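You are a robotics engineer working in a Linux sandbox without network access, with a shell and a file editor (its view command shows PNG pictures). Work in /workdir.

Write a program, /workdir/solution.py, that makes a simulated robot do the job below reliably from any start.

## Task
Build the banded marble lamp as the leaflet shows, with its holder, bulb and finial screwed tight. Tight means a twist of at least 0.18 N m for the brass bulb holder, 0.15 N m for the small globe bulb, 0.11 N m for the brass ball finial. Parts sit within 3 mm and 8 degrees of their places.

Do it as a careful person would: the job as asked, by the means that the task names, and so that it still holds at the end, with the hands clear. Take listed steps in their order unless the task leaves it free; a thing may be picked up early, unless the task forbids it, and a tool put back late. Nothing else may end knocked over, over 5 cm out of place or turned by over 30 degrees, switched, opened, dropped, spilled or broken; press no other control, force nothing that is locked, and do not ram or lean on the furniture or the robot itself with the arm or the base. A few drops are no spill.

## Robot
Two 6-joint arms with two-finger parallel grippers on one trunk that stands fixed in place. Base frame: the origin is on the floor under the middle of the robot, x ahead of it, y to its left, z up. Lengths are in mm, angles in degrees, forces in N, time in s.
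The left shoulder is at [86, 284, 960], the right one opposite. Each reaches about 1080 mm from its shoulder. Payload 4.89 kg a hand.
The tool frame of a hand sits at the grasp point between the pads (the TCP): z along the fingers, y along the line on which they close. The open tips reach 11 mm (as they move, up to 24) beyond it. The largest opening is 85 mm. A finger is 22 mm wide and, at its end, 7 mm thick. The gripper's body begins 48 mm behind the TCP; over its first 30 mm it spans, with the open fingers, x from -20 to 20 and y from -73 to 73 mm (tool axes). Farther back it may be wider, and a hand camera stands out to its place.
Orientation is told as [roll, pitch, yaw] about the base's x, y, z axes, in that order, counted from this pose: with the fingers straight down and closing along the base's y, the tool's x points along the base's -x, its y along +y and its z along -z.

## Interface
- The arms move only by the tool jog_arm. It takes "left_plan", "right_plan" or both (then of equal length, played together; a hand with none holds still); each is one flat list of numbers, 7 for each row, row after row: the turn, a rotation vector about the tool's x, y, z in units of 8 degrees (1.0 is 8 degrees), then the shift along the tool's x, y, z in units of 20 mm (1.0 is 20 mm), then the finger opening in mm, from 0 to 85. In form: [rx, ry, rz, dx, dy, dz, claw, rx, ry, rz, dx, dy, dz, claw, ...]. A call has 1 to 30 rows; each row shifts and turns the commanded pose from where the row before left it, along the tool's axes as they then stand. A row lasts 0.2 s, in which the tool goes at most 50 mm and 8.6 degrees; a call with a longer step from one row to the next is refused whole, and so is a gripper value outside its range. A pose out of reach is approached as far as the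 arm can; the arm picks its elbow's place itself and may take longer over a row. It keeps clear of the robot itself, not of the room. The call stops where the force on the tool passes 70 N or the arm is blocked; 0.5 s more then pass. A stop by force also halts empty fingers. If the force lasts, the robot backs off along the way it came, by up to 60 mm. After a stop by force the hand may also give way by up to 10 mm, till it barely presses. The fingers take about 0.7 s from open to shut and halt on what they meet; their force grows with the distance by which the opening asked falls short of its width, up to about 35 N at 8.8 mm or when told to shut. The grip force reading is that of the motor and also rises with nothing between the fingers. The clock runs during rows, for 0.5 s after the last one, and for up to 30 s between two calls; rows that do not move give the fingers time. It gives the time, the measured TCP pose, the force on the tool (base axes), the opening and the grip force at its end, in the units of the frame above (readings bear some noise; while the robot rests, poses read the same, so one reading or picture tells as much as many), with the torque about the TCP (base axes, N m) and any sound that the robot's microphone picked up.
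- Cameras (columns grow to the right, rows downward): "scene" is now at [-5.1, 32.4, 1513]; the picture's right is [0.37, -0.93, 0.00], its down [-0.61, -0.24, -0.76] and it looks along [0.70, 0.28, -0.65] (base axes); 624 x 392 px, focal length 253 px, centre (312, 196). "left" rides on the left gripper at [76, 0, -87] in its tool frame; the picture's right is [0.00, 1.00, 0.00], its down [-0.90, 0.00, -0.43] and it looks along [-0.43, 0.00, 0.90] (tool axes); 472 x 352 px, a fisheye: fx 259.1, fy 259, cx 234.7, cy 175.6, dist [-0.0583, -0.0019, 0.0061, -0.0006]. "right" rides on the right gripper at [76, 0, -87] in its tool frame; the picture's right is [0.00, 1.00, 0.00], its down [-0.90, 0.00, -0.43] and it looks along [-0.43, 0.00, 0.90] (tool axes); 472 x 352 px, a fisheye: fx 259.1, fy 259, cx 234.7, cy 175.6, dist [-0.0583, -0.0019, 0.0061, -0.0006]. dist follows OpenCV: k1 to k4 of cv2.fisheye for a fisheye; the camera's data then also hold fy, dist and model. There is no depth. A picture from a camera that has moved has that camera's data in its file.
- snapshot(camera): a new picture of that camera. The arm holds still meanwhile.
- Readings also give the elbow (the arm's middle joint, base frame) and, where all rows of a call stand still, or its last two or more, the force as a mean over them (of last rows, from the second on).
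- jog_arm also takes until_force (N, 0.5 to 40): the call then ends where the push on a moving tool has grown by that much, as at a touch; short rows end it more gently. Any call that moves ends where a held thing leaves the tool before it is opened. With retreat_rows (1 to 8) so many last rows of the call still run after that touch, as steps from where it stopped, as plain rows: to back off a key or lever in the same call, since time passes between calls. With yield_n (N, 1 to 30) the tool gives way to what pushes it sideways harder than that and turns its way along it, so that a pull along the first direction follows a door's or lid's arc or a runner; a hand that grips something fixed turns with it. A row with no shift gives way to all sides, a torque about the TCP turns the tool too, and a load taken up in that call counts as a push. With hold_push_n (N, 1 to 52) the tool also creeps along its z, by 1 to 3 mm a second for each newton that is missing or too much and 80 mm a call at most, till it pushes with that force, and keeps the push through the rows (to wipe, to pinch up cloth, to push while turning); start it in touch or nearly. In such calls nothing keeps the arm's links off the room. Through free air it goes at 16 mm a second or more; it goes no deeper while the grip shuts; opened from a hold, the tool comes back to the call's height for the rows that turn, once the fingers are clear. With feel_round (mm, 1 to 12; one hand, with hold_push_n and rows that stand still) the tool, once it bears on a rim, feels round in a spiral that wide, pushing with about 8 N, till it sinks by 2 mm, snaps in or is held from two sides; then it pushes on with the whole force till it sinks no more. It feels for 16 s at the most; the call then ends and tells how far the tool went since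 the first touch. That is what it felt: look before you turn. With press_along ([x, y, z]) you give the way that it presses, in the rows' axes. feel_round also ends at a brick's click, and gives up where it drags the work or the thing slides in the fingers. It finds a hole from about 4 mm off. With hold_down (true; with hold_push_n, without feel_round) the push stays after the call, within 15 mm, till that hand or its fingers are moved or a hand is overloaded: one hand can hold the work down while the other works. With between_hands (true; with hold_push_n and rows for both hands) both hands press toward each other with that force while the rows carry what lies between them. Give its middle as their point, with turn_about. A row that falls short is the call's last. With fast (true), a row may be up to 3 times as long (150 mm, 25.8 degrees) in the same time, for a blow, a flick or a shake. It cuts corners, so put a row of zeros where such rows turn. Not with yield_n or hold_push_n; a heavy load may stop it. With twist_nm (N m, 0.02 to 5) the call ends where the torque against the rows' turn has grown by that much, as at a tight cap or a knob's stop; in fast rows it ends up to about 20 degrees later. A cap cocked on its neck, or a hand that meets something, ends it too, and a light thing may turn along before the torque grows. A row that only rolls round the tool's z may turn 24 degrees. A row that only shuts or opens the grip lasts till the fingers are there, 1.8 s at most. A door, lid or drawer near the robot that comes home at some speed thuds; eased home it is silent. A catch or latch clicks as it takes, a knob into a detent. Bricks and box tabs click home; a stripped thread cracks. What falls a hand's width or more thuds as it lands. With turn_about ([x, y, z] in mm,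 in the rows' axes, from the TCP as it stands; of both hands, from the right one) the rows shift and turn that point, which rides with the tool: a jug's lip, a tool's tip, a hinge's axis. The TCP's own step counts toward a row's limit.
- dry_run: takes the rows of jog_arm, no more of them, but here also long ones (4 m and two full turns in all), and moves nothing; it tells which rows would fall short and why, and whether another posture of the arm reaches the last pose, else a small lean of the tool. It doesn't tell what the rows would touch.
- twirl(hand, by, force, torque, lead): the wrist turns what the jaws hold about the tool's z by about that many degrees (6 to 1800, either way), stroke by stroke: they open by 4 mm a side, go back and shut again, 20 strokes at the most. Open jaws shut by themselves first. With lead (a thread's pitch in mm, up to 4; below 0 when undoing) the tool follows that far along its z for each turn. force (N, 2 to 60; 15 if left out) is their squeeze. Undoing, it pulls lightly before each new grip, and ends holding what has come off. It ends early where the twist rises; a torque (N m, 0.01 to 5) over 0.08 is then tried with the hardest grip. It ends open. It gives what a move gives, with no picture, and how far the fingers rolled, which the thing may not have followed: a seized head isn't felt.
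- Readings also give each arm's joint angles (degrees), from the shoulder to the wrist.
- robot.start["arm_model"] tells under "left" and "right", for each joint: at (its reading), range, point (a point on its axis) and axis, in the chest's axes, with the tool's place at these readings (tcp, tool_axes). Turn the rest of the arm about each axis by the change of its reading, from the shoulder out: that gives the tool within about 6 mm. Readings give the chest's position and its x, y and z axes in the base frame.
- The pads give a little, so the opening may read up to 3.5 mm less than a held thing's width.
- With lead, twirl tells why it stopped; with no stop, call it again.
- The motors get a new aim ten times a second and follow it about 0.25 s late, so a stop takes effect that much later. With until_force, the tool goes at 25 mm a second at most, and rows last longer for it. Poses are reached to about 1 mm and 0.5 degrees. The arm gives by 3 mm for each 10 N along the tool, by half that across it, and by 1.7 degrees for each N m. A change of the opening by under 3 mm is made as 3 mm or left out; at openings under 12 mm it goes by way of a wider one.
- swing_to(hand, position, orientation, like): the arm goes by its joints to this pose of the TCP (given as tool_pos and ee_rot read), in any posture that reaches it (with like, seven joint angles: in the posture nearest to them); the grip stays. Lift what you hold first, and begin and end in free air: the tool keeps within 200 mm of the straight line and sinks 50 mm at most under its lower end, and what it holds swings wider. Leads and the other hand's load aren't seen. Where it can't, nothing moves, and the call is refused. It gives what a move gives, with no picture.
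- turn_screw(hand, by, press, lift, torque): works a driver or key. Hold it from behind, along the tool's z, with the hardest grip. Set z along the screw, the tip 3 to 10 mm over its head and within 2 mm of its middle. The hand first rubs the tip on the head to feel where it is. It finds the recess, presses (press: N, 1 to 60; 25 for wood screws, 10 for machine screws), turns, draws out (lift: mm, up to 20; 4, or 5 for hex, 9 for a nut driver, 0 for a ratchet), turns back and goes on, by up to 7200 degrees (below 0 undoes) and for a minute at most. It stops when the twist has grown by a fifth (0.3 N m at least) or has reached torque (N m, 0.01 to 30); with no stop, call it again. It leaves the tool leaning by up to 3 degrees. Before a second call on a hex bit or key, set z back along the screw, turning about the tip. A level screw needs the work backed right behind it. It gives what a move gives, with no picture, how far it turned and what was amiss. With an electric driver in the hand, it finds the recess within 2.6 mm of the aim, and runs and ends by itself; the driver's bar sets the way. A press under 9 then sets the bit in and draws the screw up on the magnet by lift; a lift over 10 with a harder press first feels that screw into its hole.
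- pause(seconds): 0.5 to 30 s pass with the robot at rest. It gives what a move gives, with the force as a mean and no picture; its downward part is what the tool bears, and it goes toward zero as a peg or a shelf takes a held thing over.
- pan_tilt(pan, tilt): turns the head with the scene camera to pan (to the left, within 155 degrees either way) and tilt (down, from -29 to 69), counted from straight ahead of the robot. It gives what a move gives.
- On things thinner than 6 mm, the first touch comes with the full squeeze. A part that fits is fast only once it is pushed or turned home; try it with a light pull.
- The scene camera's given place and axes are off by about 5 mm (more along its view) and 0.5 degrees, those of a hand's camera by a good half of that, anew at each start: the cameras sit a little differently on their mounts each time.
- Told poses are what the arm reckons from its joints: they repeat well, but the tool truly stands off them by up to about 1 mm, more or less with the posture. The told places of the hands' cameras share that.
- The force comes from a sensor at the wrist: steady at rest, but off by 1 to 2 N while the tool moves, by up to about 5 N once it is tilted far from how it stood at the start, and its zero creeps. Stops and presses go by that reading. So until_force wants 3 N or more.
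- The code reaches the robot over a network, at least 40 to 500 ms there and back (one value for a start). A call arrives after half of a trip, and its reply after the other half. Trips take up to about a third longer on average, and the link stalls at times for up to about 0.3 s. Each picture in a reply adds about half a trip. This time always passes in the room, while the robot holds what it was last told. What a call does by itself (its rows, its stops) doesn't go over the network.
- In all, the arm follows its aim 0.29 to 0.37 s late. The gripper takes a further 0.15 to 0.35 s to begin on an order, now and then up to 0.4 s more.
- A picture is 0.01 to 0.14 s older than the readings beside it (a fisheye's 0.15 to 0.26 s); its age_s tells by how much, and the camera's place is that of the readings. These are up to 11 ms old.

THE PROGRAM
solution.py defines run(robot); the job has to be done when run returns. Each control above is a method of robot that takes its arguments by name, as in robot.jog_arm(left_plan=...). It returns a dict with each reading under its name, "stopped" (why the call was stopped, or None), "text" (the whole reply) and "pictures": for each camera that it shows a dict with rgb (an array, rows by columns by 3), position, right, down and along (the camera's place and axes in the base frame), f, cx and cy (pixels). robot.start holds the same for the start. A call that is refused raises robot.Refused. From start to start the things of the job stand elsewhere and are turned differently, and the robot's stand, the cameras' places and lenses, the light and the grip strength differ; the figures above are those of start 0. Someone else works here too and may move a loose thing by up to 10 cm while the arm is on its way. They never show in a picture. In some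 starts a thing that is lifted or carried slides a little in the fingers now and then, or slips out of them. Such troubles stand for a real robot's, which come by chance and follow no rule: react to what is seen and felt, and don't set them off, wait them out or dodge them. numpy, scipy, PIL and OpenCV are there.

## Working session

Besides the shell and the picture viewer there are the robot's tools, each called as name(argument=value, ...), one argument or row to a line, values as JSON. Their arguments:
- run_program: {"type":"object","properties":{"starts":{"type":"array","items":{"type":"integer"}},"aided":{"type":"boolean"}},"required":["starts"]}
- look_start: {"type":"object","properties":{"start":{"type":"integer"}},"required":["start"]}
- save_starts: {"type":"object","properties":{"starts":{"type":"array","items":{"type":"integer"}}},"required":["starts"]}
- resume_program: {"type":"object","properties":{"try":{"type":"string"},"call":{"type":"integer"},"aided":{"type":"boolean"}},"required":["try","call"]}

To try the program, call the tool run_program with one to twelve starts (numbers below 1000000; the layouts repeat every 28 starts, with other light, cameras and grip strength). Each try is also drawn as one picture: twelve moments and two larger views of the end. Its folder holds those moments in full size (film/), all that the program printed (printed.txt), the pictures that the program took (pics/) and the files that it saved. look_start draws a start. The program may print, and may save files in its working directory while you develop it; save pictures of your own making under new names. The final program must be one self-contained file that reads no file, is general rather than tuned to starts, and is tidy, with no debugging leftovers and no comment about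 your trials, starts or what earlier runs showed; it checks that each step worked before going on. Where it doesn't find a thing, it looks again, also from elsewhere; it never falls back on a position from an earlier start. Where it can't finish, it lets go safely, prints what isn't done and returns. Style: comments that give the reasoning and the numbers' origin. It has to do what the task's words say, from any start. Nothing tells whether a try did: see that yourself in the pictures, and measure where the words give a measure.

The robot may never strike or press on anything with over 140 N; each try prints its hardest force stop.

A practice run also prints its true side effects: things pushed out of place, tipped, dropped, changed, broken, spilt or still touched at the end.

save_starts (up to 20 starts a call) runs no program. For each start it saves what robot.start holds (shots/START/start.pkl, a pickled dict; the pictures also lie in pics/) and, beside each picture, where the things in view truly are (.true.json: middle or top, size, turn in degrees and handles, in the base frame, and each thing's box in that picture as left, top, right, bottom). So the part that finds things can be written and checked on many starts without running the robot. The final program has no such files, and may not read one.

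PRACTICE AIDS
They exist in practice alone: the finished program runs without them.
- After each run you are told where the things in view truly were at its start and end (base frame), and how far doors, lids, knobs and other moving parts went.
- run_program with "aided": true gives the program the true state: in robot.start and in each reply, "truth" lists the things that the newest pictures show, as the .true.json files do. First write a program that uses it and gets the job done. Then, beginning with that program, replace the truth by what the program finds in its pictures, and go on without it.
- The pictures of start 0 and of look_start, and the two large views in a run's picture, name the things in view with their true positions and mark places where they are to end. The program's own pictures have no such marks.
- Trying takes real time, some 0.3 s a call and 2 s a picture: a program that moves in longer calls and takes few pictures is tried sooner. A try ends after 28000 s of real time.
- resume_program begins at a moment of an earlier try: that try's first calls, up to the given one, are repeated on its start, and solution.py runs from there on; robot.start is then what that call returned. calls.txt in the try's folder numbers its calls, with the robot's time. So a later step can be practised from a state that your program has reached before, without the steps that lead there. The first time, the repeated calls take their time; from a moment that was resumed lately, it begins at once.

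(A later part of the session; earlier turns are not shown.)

View /tmp/m.png

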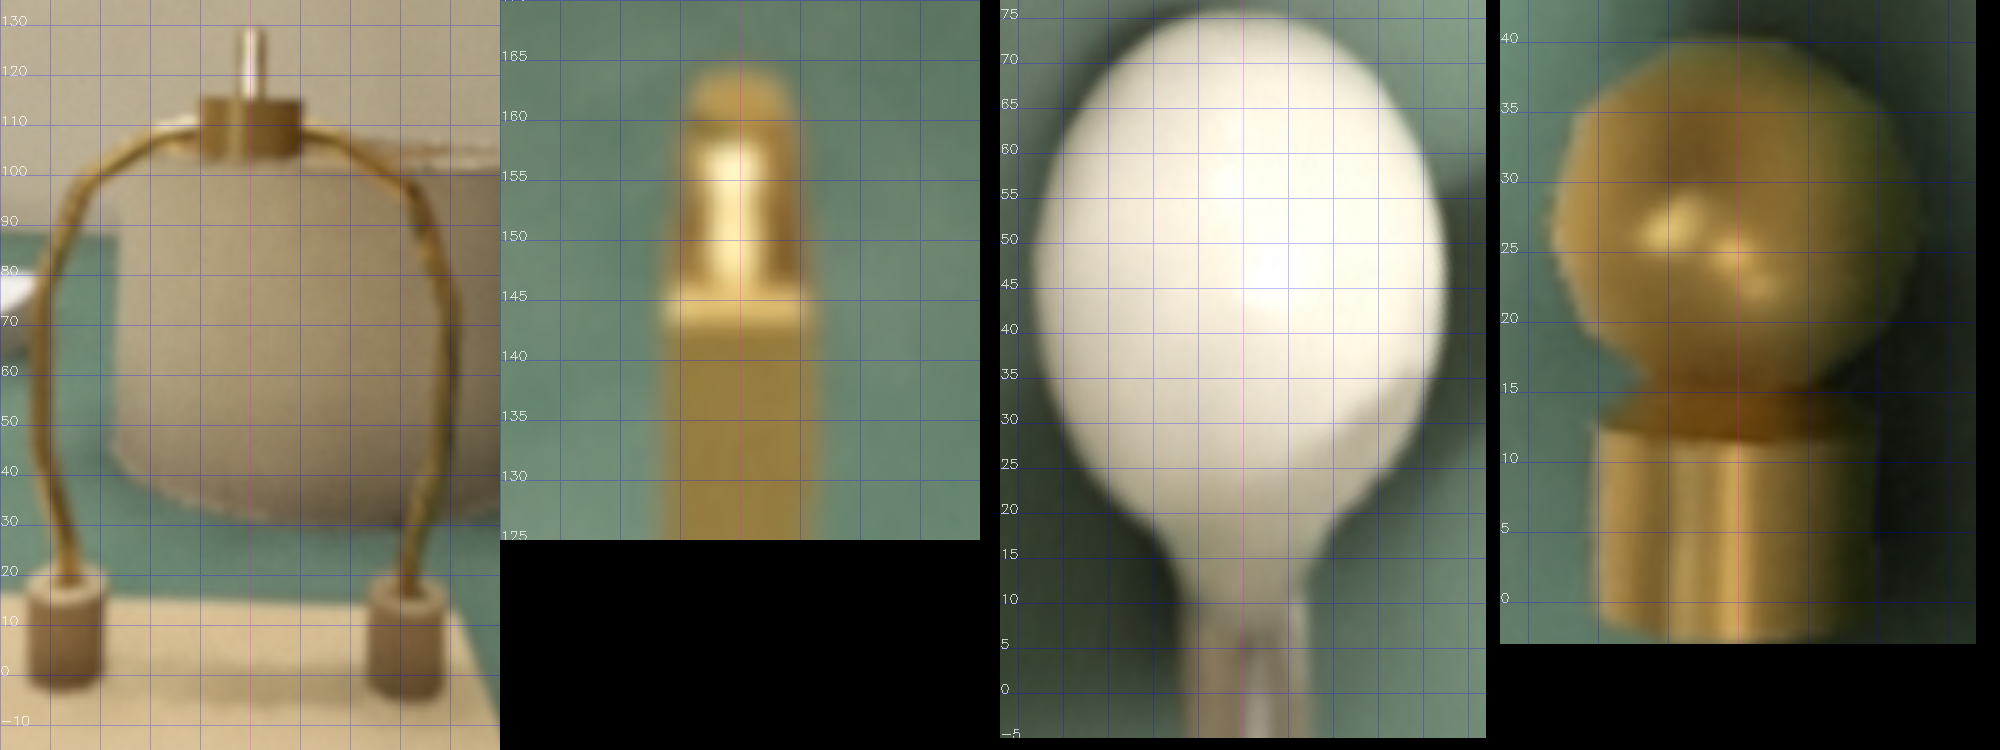

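View /tmp/m2.png

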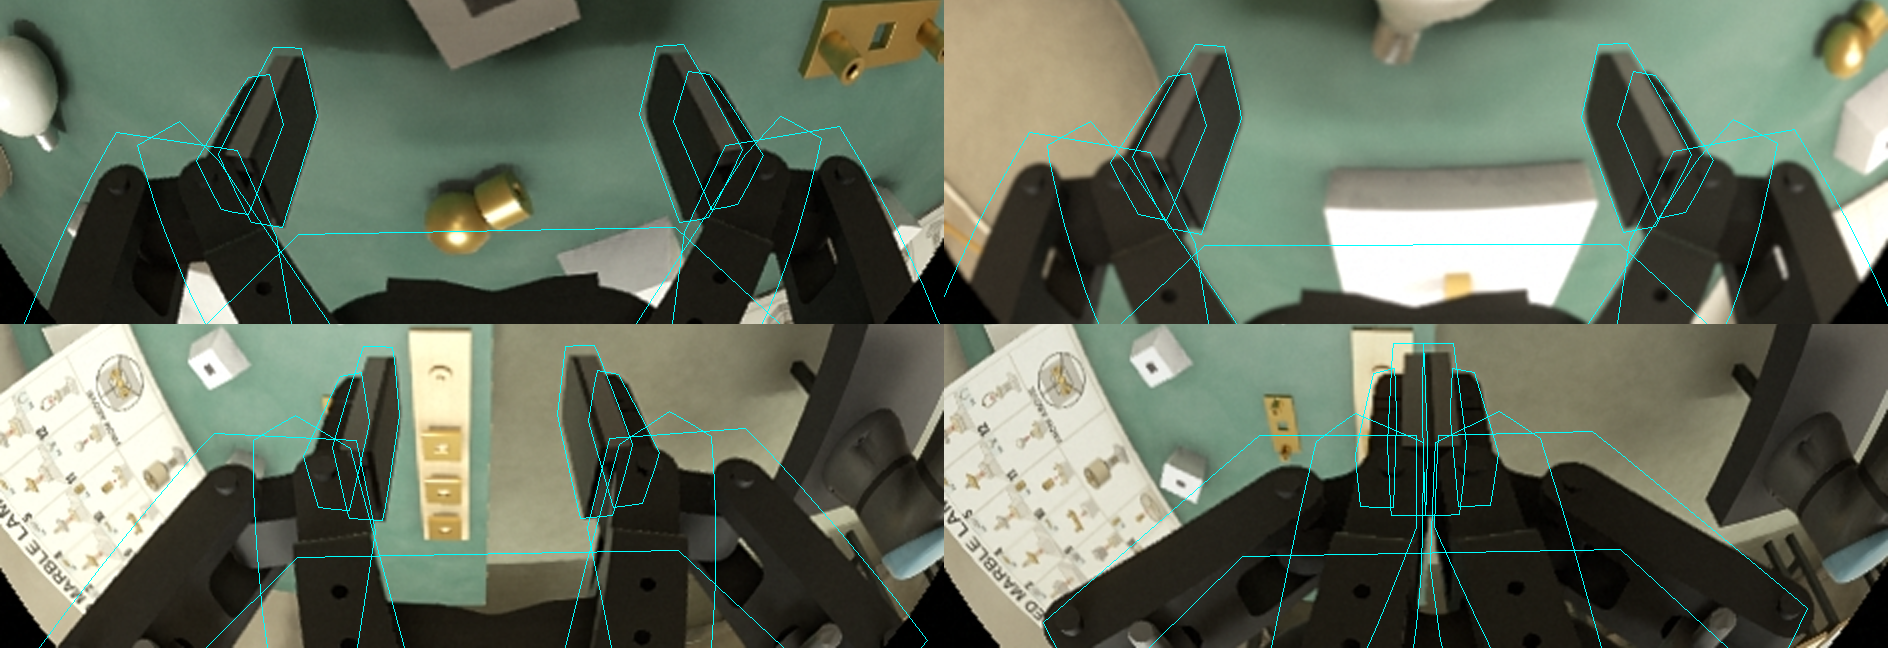

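```bash
cd /workdir; ls -la src dev runs | head -120
```

```text
dev:
total 64
drwxr-xr-x 2 agent agent 4096 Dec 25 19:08 .
drwxr-xr-x 8 agent agent 4096 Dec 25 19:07 ..
-rw-r--r-- 1 agent agent 1880 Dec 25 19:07 dv.py
-rw-r--r-- 1 agent agent  398 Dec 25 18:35 e1.py
-rw-r--r-- 1 agent agent 2118 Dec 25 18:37 e2.py
-rw-r--r-- 1 agent agent 2031 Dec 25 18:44 e3.py
-rw-r--r-- 1 agent agent 1057 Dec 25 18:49 e4.py
-rw-r--r-- 1 agent agent 2305 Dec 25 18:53 e5.py
-rw-r--r-- 1 agent agent 3184 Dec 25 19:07 geo0.pkl
-rw-r--r-- 1 agent agent 2199 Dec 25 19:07 geo1.py
-rw-r--r-- 1 agent agent 1437 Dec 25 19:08 geo2.py
-rw-r--r-- 1 agent agent 2337 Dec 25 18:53 kin.py
-rw-r--r-- 1 agent agent 1210 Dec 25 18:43 map.py
-rw-r--r-- 1 agent agent 1530 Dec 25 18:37 vlib.py
-rw-r--r-- 1 agent agent 3085 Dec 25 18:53 xlib.py

runs:
total 76
drwxr-xr-x 19 agent agent 4096 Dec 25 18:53 .
drwxr-xr-x  8 agent agent 4096 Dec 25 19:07 ..
drwxr-xr-x  3 agent agent 4096 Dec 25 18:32 002_start1
drwxr-xr-x  4 agent agent 4096 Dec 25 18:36 004_start0
drwxr-xr-x  4 agent agent 4096 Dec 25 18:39 005_start0
drwxr-xr-x  4 agent agent 4096 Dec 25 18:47 006_start0
drwxr-xr-x  4 agent agent 4096 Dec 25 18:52 007_start0
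drwxr-xr-x  4 agent agent 4096 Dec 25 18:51 007_start1
drwxr-xr-x  4 agent agent 4096 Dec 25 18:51 007_start10
drwxr-xr-x  4 agent agent 4096 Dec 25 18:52 007_start11
drwxr-xr-x  4 agent agent 4096 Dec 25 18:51 007_start2
drwxr-xr-x  4 agent agent 4096 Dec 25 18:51 007_start3
drwxr-xr-x  4 agent agent 4096 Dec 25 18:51 007_start4
drwxr-xr-x  4 agent agent 4096 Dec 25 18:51 007_start5
drwxr-xr-x  4 agent agent 4096 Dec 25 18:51 007_start6
drwxr-xr-x  4 agent agent 4096 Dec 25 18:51 007_start7
drwxr-xr-x  4 agent agent 4096 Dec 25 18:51 007_start8
drwxr-xr-x  4 agent agent 4096 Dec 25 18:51 007_start9
drwxr-xr-x  4 agent agent 4096 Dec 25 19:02 008_start16

src:
total 36
drwxr-xr-x 2 agent agent 4096 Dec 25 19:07 .
drwxr-xr-x 8 agent agent 4096 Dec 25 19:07 ..
-rw-r--r-- 1 agent agent 9558 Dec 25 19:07 10_geom.py
-rw-r--r-- 1 agent agent 2798 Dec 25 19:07 20_parts.py
-rw-r--r-- 1 agent agent 9932 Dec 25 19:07 30_cam.py
```

```bash
cd /workdir; cat src/10_geom.py src/20_parts.py src/30_cam.py
```

```text
import itertools

import cv2
import numpy as np
from scipy.spatial import ConvexHull
from scipy.spatial.transform import Rotation

cv2.setNumThreads(1)

# ======================================================================================
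# Geometry. Lengths are in mm, angles in degrees, poses are 4 x 4 matrices.
# ======================================================================================

X, Y, UP = np.eye(3)
TABLE = 740.0  # height of the bench top above the floor


def unit(v):
    v = np.asarray(v, float)
    return v / (np.sqrt((v * v).sum(-1, keepdims=True)) + 1e-12)


def cross(a, b):
    """Cross product along the last axis, without np.cross's overhead."""
    return a[..., [1, 2, 0]] * b[..., [2, 0, 1]] - a[..., [2, 0, 1]] * b[..., [1, 2, 0]]


def turn(axis, degrees):
    return cv2.Rodrigues(np.radians(degrees) * np.asarray(axis, float))[0]


def turn_vector(R):
    return Rotation.from_matrix(R).as_rotvec(degrees=True)


def angle(a, b):
    return np.degrees(np.arccos(np.clip(unit(a) @ unit(b), -1, 1)))


def heading(degrees):
    return np.array([np.cos(np.radians(degrees)), np.sin(np.radians(degrees)), 0.0])


def bearing(v):
    return np.degrees(np.arctan2(v[1], v[0]))


def pose(p=(0, 0, 0), R=np.eye(3)):
    T = np.eye(4)
    T[:3, :3], T[:3, 3] = R, p
    return T


def inverse(T):
    return pose(-T[:3, :3].T @ T[:3, 3], T[:3, :3].T)


def place(T, points):
    return np.asarray(points, float) @ T[:3, :3].T + T[:3, 3]


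def shifted(T, by):
    return pose(T[:3, 3] + by, T[:3, :3])


def turned(T, R, about):
    """T turned by R (base axes) about a point."""
    return pose(about + R @ (T[:3, 3] - about), R @ T[:3, :3])


def align(a, b):
    """The least rotation that takes direction a to direction b."""
    return turn(unit(cross(unit(a), unit(b))), angle(a, b))


def line(a, b, spacing, ends=False):
    """Evenly spaced points on a segment, with or without its ends."""
    a, b = np.asarray(a, float), np.asarray(b, float)
    n = max(1, int(round(np.linalg.norm(b - a) / spacing)))
    t = np.linspace(0, 1, n + 1) if ends else (np.arange(n) + 0.5) / n
    return a + t[:, None] * (b - a)


def circle(n):
    a = (np.arange(n) + 0.5) * 2 * np.pi / n
    return np.column_stack([np.cos(a), np.sin(a), np.zeros(n)])


class Solid:
    """A convex body, kept as the planes that bound it."""

    def __init__(self, corners):
        self.corners = np.asarray(corners, float)
        self.planes = np.unique(ConvexHull(self.corners).equations.round(4), axis=0)
        self.middle = (self.corners.min(0) + self.corners.max(0)) / 2
        self.radius = np.linalg.norm(self.corners - self.middle, axis=1).max()

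    def distance(self, points):
        """Signed distance; a little too small beyond edges, which errs on the safe side."""
        return (points @ self.planes[:, :3].T + self.planes[:, 3]).max(-1)

    def hides(self, points, eye, grow):
        """Which of the sight lines from the points to the eye pass through the body."""
        at_point = points @ self.planes[:, :3].T + self.planes[:, 3] - grow
        at_eye = self.planes[:, :3] @ eye + self.planes[:, 3] - grow
        t = at_point / (at_point - at_eye + 1e-9)
        enter = np.where(at_point > 0, t, 0).max(1)
        leave = np.where(at_eye > 0, t, 1).min(1)
        return (enter < leave) & ~((at_point > 0) & (at_eye > 0)).any(1)


class Shape:
    """A thing as a union of convex solids, with the contours that a camera sees of it."""

    def __init__(self, spacing):
        self.spacing = spacing  # between contour samples
        self.solids, self.opaque, self.skin = [], [], []
        self.creases, self.tubes, self.balls = [], [], []

    def solid(self, corners, skin, opaque=True):
        self.solids.append(Solid(corners))
        if opaque:
            self.opaque.append(self.solids[-1])
        self.skin.append(skin)
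        return self

    def crease(self, a, b, normal, other_normal):
        tangent = unit(np.subtract(b, a))
        self.creases += [np.r_[p, tangent, normal, other_normal] for p in line(a, b, self.spacing)]

    def ring(self, radius, z, face, at=(0, 0), rim=True):
        """A circle on a face that looks up (face = 1) or down (-1); a rim is seen from the side too."""
        for d in circle(max(10, int(2 * np.pi * radius / self.spacing))):
            self.creases.append(np.r_[np.r_[at, z] + radius * d, cross(UP, d), face * UP, d if rim else face * UP])
        return self

    def block(self, low, high, z0, z1, at=(0, 0), hole=0.0):
        """A box or a tapered block: low and high are its (x, y) sizes at z0 and z1."""
        signs = np.array([[1, 1], [-1, 1], [-1, -1], [1, -1]]) / 2
        lower = np.column_stack([signs * low + at, np.full(4, z0)])
        upper = np.column_stack([signs * high + at, np.full(4, z1)])
        sides = [unit(cross(lower[(i + 1) % 4] - lower[i], upper[i] - lower[i])) for i in range(4)]
        skin = []
        for i in range(4):
            j = (i + 1) % 4
            for a, b, n, m in ((lower[i], lower[j], -UP, sides[i]), (upper[i], upper[j], UP, sides[i]),
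                               (lower[i], upper[i], sides[i], sides[i - 1])):
                self.crease(a, b, n, m)
                skin.append(line(a, b, max(8.0, self.spacing), ends=True))
            for z, face in ((z0, -UP), (z1, UP)) if hole else ():
                self.crease(np.r_[signs[i] * hole, z], np.r_[signs[j] * hole, z], face, face)
        return self.solid(np.vstack([lower, upper]), np.vstack(skin))

    def cylinder(self, radius, z0, z1, at=(0, 0), ends=(-1, 1), opaque=True, top_radius=None):
        radii = (radius, radius if top_radius is None else top_radius)
        a, b = np.r_[at, z0], np.r_[at, z1]
        for face in ends:
            self.ring(radii[face > 0], z1 if face > 0 else z0, face, at)
        if top_radius is None:
            self.tubes += [np.r_[p, UP, radius, side] for p in line(a, b, self.spacing) for side in (-1, 1)]
        rim = circle(max(8, int(radius * 0.6)))
        skin = [line(a + radii[0] * d, b + radii[1] * d, 12.0, ends=True) for d in rim]
        return self.solid(np.vstack([a + radii[0] * circle(16), b + radii[1] * circle(16)]), np.vstack(skin), opaque)

    def wire(self, points, radius):
        for a, b in zip(np.array(points[:-1], float), np.array(points[1:], float)):
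            self.tubes += [np.r_[p, unit(b - a), radius, side] for p in line(a, b, self.spacing) for side in (-1, 1)]
            section = radius * circle(6) @ align(UP, (b - a) * np.sign(b[2] - a[2] + 1e-9)).T
            self.solid(np.vstack([a + section, b + section]), line(a, b, 6.0, ends=True))
        return self

    def ball(self, radius, z):
        self.balls += [np.r_[0, 0, z, radius, d[:2]] for d in circle(int(2 * np.pi * radius / self.spacing))]
        levels = np.radians([-85, -60, -30, 0, 30, 60, 85])
        corners = np.vstack([radius * np.cos(e) * circle(12) + (z + radius * np.sin(e)) * UP for e in levels])
        return self.solid(corners, corners[::2])

    def done(self):
        self.skin = np.unique(np.vstack(self.skin).round(2), axis=0)
        self.creases = np.array(self.creases).reshape(-1, 12)
        self.tubes = np.array(self.tubes).reshape(-1, 8)
        self.balls = np.array(self.balls).reshape(-1, 6)
        self.corners = np.vstack([s.corners for s in self.solids])
        self.middle = (self.corners.min(0) + self.corners.max(0)) / 2
        self.radius = np.linalg.norm(self.corners - self.middle, axis=1).max()
        return self

    def distance(self, points):
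        return np.min([s.distance(points) for s in self.solids], axis=0)

    def contours(self, eyes, every=1):
        """Contour samples for K eye points: points, tangents (K x N x 3) and which face the eye."""
        eyes = eyes[:, None, :]
        c = self.creases[::every]
        sight = eyes - c[:, :3]
        # A face at under 6 degrees of grazing shows no edge of its own.
        least = 0.1 * np.sqrt((sight * sight).sum(-1))
        facing = [np.maximum((sight * c[:, 6:9]).sum(-1), (sight * c[:, 9:]).sum(-1)) > least]
        points, tangents = [np.broadcast_to(c[:, :3], sight.shape)], [np.broadcast_to(c[:, 3:6], sight.shape)]
        if len(self.tubes):
            t = self.tubes[::every | 1]  # an odd stride keeps both sides
            sight = eyes - t[:, :3]
            across = sight - (sight * t[:, 3:6]).sum(-1, keepdims=True) * t[:, 3:6]
            away = np.sqrt((across * across).sum(-1, keepdims=True)) + 1e-6
            s = np.minimum(t[:, 6:7] / away, 1)
            normal = (s * across + np.sqrt(1 - s * s) * t[:, 7:] * cross(t[:, 3:6], across)) / away
            points.append(t[:, :3] + t[:, 6:7] * normal)
            tangents.append(np.broadcast_to(t[:, 3:6], sight.shape))
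            facing.append(away[..., 0] > t[:, 6] + 0.15 * np.sqrt((sight * sight).sum(-1)))
        if len(self.balls):
            b = self.balls[::every]
            sight = eyes - b[:, :3]
            away = np.sqrt((sight * sight).sum(-1, keepdims=True))
            first = unit(cross(sight, np.array([0.01, 0.02, 1.0])))
            outward = b[:, 4:5] * first + b[:, 5:6] * cross(sight / away, first)
            s = np.minimum(b[:, 3:4] / away, 1)
            points.append(b[:, :3] + b[:, 3:4] * (s * sight / away + np.sqrt(1 - s * s) * outward))
            tangents.append(cross(sight / away, outward))
            facing.append(np.ones(sight.shape[:2], bool))
        return np.concatenate(points, 1), np.concatenate(tangents, 1), np.concatenate(facing, 1)


# ======================================================================================
# The kit. Sizes are measured on the parts; each frame has z up as the part is fitted
# and its origin in the middle of its underside.
# ======================================================================================

HOLE = 13.0  # the square hole in the blocks, bands and saddle
SLAB, SHOULDER, ROD_TOP = 22.0, 150.0, 163.0  # the foot: top of its slab, square rod, threaded tip
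SLEEVE_X, SADDLE_PLATE, SLEEVE_TOP = 35.0, 6.0, 24.0
HARP_WIRE = [(35, 0), (35, 18), (42, 48), (42, 74), (35, 96), (21, 107), (8, 110)]
HARP_HUB, HARP_TOP = (103.0, 115.0), 130.0
SHADE_RADIUS, SHADE_HEIGHT, WASHER = 75.0, 108.0, (99.0, 102.0)
BOARD, PEG_SEAT, PEG_X = 12.0, 18.0, (-125.0, -50.0, 25.0, 100.0)
CUP_X, SOCKET_X = -60.0, 45.0


def make_shapes():
    saddle = Shape(3).block((82, 32), (82, 32), 0, SADDLE_PLATE, hole=HOLE)
    harp = Shape(3).cylinder(11, *HARP_HUB).cylinder(3, HARP_HUB[1], HARP_TOP, ends=(1,))
    stand = Shape(7).block((190, 60), (190, 60), 0, BOARD).cylinder(13, BOARD, 26, (CUP_X, 0), ends=(1,))
    for side in (-1, 1):
        saddle.cylinder(6, SADDLE_PLATE, SLEEVE_TOP, (side * SLEEVE_X, 0), ends=(1,))
        harp.wire([(side * x, 0, z) for x, z in HARP_WIRE], 2.0)
        stand.cylinder(7, BOARD, 30, (SOCKET_X + side * SLEEVE_X, 0), ends=(1,))
    shade = Shape(6).cylinder(SHADE_RADIUS, 0, SHADE_HEIGHT, opaque=False).cylinder(13, *WASHER, ends=(1,))
    for k in range(3):
        shade.wire([r * heading(120 * k) + 100.5 * UP for r in (14, 72)], 1.5)
    foot = Shape(4).block((110, 110), (110, 110), 0, SLAB).block((12, 12), (12, 12), SLAB, SHOULDER)
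    shapes = {
        'foot': foot.cylinder(5, SHOULDER, ROD_TOP, ends=(1,)),
        'short block': Shape(3).block((56, 56), (40, 40), 0, 32, hole=HOLE),
        'band': Shape(3).block((43, 43), (43, 43), 0, 6, hole=HOLE),
        'thin block': Shape(3).block((40, 40), (40, 40), 0, 12, hole=HOLE),
        'tall block': Shape(3).block((40, 40), (52, 52), 0, 44, hole=HOLE),
        'saddle': saddle,
        'holder': Shape(2.5).cylinder(15, 0, 40),
        'bulb': Shape(2.5).cylinder(7, 0, 16, ends=(-1,)).cylinder(7, 16, 32, ends=(), top_radius=12).ball(22.5, 49.5),
        'finial': Shape(2).cylinder(10, 0, 14, ends=(-1,)).ball(13.5, 26.5),
        'harp': harp,
        'shade': shade,
        'peg board': Shape(8).block((330, 60), (330, 60), 0, BOARD),
        'stand': stand.ring(8, 26, 1, (CUP_X, 0), rim=False),
    }
    return {name: shape.done() for name, shape in shapes.items()}


SHAPES = make_shapes()


class Thing:
    def __init__(self, kind, T):
        self.kind, self.T, self.shape = kind, T, SHAPES[kind]

    @property
    def middle(self):
        return place(self.T, self.shape.middle)


# ======================================================================================
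# The gripper's shape, for sight lines and for clearance. It is a parallel linkage, so
# the fingertips advance as it shuts.
# ======================================================================================

PAD_HALF, PAD_LENGTH = 11.0, 37.5
CAMERA = np.array([76.0, 0.0, -87.0])


def fingertip(opening):
    """How far the tips reach beyond the TCP (measured by touching the bench)."""
    return float(np.interp(opening, [0, 12, 30, 43, 56, 70, 85], [24.4, 24.5, 23.8, 22.6, 20.1, 16.5, 11.3]))


def slab(half_x, outline):
    """Corners of a (y, z) outline drawn out along the tool's x."""
    return np.array([(x, y, z) for x in (-half_x, half_x) for y, z in outline], float)


def finger_parts(opening):
    """Corners of each finger's pad, knuckle and links."""
    w, tip = opening / 2, fingertip(opening)
    root = tip - PAD_LENGTH
    elbow = np.interp(opening, [0, 43, 85], [58, 68, 70]), np.interp(opening, [0, 43, 85], [-66, -78, -92])
    parts = []
    for s in (-1, 1):
        parts.append(slab(PAD_HALF, [(s * w, tip), (s * (w + 7.5), tip), (s * (w + 7.5), root), (s * w, root)]))
        parts.append(slab(8.0, [(s * (w + 7), tip - 7), (s * (w + 12), tip - 9), (s * (w + 14), root), (s * (w + 7), root)]))
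        parts.append(slab(14.0, [(s * (w + 2), root - 1), (s * (w + 32), root - 2), (s * elbow[0], elbow[1]), (s * 25, -92)]))
        parts.append(slab(19.5, [(s * (w + 1), root - 9), (s * (w + 13), root - 1), (s * (w + 19), root - 9), (s * 20, -84), (s * 6, -84)]))
    return parts


PALM = slab(20.0, [(-26, -48), (26, -48), (42, -80), (42, -102), (-42, -102), (-42, -80)])


# ======================================================================================
# Pictures from the hand cameras
# ======================================================================================

class View:
    """One picture, with the tool's pose and opening when it was taken."""

    def __init__(self, picture, side, tool, opening, mount):
        self.side, self.tool, self.opening = side, tool, opening
        self.mount = mount  # shared by all views of this camera, and refined in place
        self.told = pose(picture['position'], np.column_stack([picture[k] for k in ('right', 'down', 'along')]))
        self.focal = np.array([picture['f'], picture['fy']])
        self.centre = np.array([picture['cx'], picture['cy']])
        self.dist = np.asarray(picture['dist'])
        self.rgb = picture['rgb']
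        self.size = np.array(self.rgb.shape[1::-1])
        # Brightness and two colour differences. Colour counts more, because it marks the
        # parts' outlines on the green bench while shadows and highlights change brightness.
        mix = np.array([[0.3, 0.4, 0.3], [2.0, -2.0, 0.0], [0.0, 0.9, -0.9]], np.float32)
        self.image = cv2.GaussianBlur(self.rgb.astype(np.float32) @ mix.T, (0, 0), 0.7)
        self.hand = [Solid(corners) for corners in finger_parts(opening) + [PALM]]

    @property
    def T(self):
        return self.told @ self.mount

    def project(self, points, T=None):
        """Pixels of base-frame points, by OpenCV's fisheye model."""
        T = self.T if T is None else T
        p = (points - T[:3, 3]) @ T[:3, :3]
        off = np.sqrt(p[..., 0] ** 2 + p[..., 1] ** 2) + 1e-9
        theta = np.minimum(np.arctan2(off, p[..., 2]), 1.5)
        k, t2 = self.dist, theta * theta
        scale = theta * (1 + t2 * (k[0] + t2 * (k[1] + t2 * (k[2] + t2 * k[3])))) / off
        return p[..., :2] * scale[..., None] * self.focal + self.centre

    def within(self, pixels, border=3):
        """Inside the frame and inside the lens's image circle (265 px)."""
        radius = np.sqrt(((pixels - self.centre) ** 2).sum(-1))
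        return (pixels > border).all(-1) & (pixels < self.size - 1 - border).all(-1) & (radius < 262 - border)

    def sample(self, image, pixels):
        flat = pixels.reshape(len(pixels), -1, 2).astype(np.float32)
        values = cv2.remap(image, flat, None, cv2.INTER_LINEAR, borderMode=cv2.BORDER_REPLICATE)
        return values.reshape(pixels.shape[:-1] + image.shape[2:])

    def behind_hand(self, points, grow):
        to_tool = inverse(self.tool)
        points, eye = place(to_tool, points), place(to_tool, self.T[:3, 3])
        return np.any([solid.hides(points, eye, grow) for solid in self.hand], axis=0)

    def behind(self, points, things):
        eye, hidden = self.T[:3, 3], np.zeros(len(points), bool)
        rays = unit(points - eye)
        for thing in things:
            to_it = thing.middle - eye
            near = np.flatnonzero(rays @ to_it > np.sqrt(max(to_it @ to_it - thing.shape.radius ** 2, 0)))
            if len(near):
                local = inverse(thing.T)
                for solid in thing.shape.solids:
                    hidden[near] |= solid.hides(place(local, points[near]), place(local, eye), 1.0)
        return hidden

    def contour(self, thing, others=()):
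        """The thing's visible contour: base-frame points and their tangents."""
        eye = place(inverse(thing.T), self.T[:3, 3])
        points, tangents, keep = (a[0] for a in thing.shape.contours(eye[None]))
        points, tangents = points[keep], tangents[keep]
        keep = self.within(self.project(place(thing.T, points)))
        points, tangents = points[keep], tangents[keep]
        keep = np.ones(len(points), bool)
        if len(thing.shape.solids) > 1:
            for solid in thing.shape.opaque:
                keep &= ~solid.hides(points, eye, -0.4)
        points, tangents = place(thing.T, points[keep]), tangents[keep] @ thing.T[:3, :3].T
        keep = ~self.behind_hand(points, 0.8) & ~self.behind(points, [t for t in others if t is not thing])
        return points[keep], tangents[keep]

    def edges(self, points, tangents, reach):
        """Look across the contour for the nearest strong edge, up to reach pixels away.

        Returns the pixels found, the contour's normals there and each edge's strength (0 to 1).
        """
        pixels = self.project(points)
        along = unit(self.project(points + 0.5 * tangents) - pixels)
        normals = along[:, ::-1] * [1, -1]
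        steps = np.arange(-np.ceil(reach) - 1.5, np.ceil(reach) + 1.6, 0.5)
        grid = (pixels[:, None, None] + steps[:, None, None] * normals[:, None, None]
                + np.array([-1.2, 0, 1.2])[:, None] * along[:, None, None])
        profile = self.sample(self.image, grid).mean(2)
        slope = np.sqrt(((profile[:, 2:] - profile[:, :-2]) ** 2).sum(-1))
        left, middle, right, steps = slope[:, :-2], slope[:, 1:-1], slope[:, 2:], steps[2:-2]
        strength = middle ** 2 / (middle ** 2 + EDGE_SLOPE ** 2)
        merit = strength * ((middle >= left) & (middle >= right)) * np.exp(-(steps / reach) ** 2)
        best = np.arange(len(points)), merit.argmax(1)
        bend = np.minimum(left[best] - 2 * middle[best] + right[best], -1e-6)
        offset = steps[best[1]] + 0.25 * np.clip((left[best] - right[best]) / bend, -1, 1)
        return pixels + offset[:, None] * normals, normals, strength[best] * (merit[best] > 0)


EDGE_SLOPE = 7.0  # grey levels per pixel that make half an edge; grain gives about 2


# ======================================================================================
# Fitting shapes to pictures
# ======================================================================================

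# How far a pose may be off, as spreads of its shift and its turn about the base axes.
RESTING = (20, 20, 0.02, 0.02, 0.02, 20)  # on a known level: only x, y and yaw are open
FREE = (20, 20, 10, 15, 15, 20)


def edge_equations(view, points, targets, normals):
    """Distances (px) from projected points to their edges, and their gradients in the base frame."""
    T = view.T
    pixels = view.project(points[:, None] + np.vstack([np.zeros(3), 0.1 * np.eye(3)]), T)
    slopes = ((pixels[:, 1:] - pixels[:, :1]) * normals[:, None]).sum(-1) / 0.1
    return ((targets - pixels[:, 0]) * normals).sum(-1), slopes


def twist_rows(points, slopes, about):
    return np.hstack([slopes, np.radians(cross(points - about, slopes))])


def fit(thing, views, others=(), spread=RESTING, reaches=(5, 3, 2, 1.2)):
    """Move the thing till its contours lie on the pictures' edges (robust Gauss-Newton)."""
    prior, moved = np.diag(1 / np.square(spread, dtype=float)), np.zeros(6)
    for reach in reaches:
        found = []
        for view in views:
            points, tangents = view.contour(thing, others)
            if len(points):
                found.append((view, place(inverse(thing.T), points), *view.edges(points, tangents, reach)))
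        for _ in range(3):
            H, g = prior.copy(), -prior @ moved
            for view, local, targets, normals, strength in found:
                points = place(thing.T, local)
                miss, slopes = edge_equations(view, points, targets, normals)
                rows = twist_rows(points, slopes, thing.middle)
                weight = strength / (1 + (2 * miss / reach) ** 2) ** 2
                H += (rows.T * weight) @ rows
                g += rows.T @ (weight * miss)
            step = np.linalg.solve(H, g)
            moved += step
            thing.T = shifted(turned(thing.T, turn(step[3:], 1), thing.middle), step[:3])
    return support(thing, views, others)


def support(thing, views, others=()):
    """The share of the visible contour that lies on an edge, and how many samples that rests on."""
    marks = [np.zeros(0)]
    for view in views:
        points, tangents = view.contour(thing, others)
        if len(points):
            targets, _, strength = view.edges(points, tangents, 1.5)
            marks.append(strength * np.exp(-0.5 * ((targets - view.project(points)) ** 2).sum(-1)))
    marks = np.concatenate(marks)
    return marks.sum() / (len(marks) + 5), len(marks)
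```

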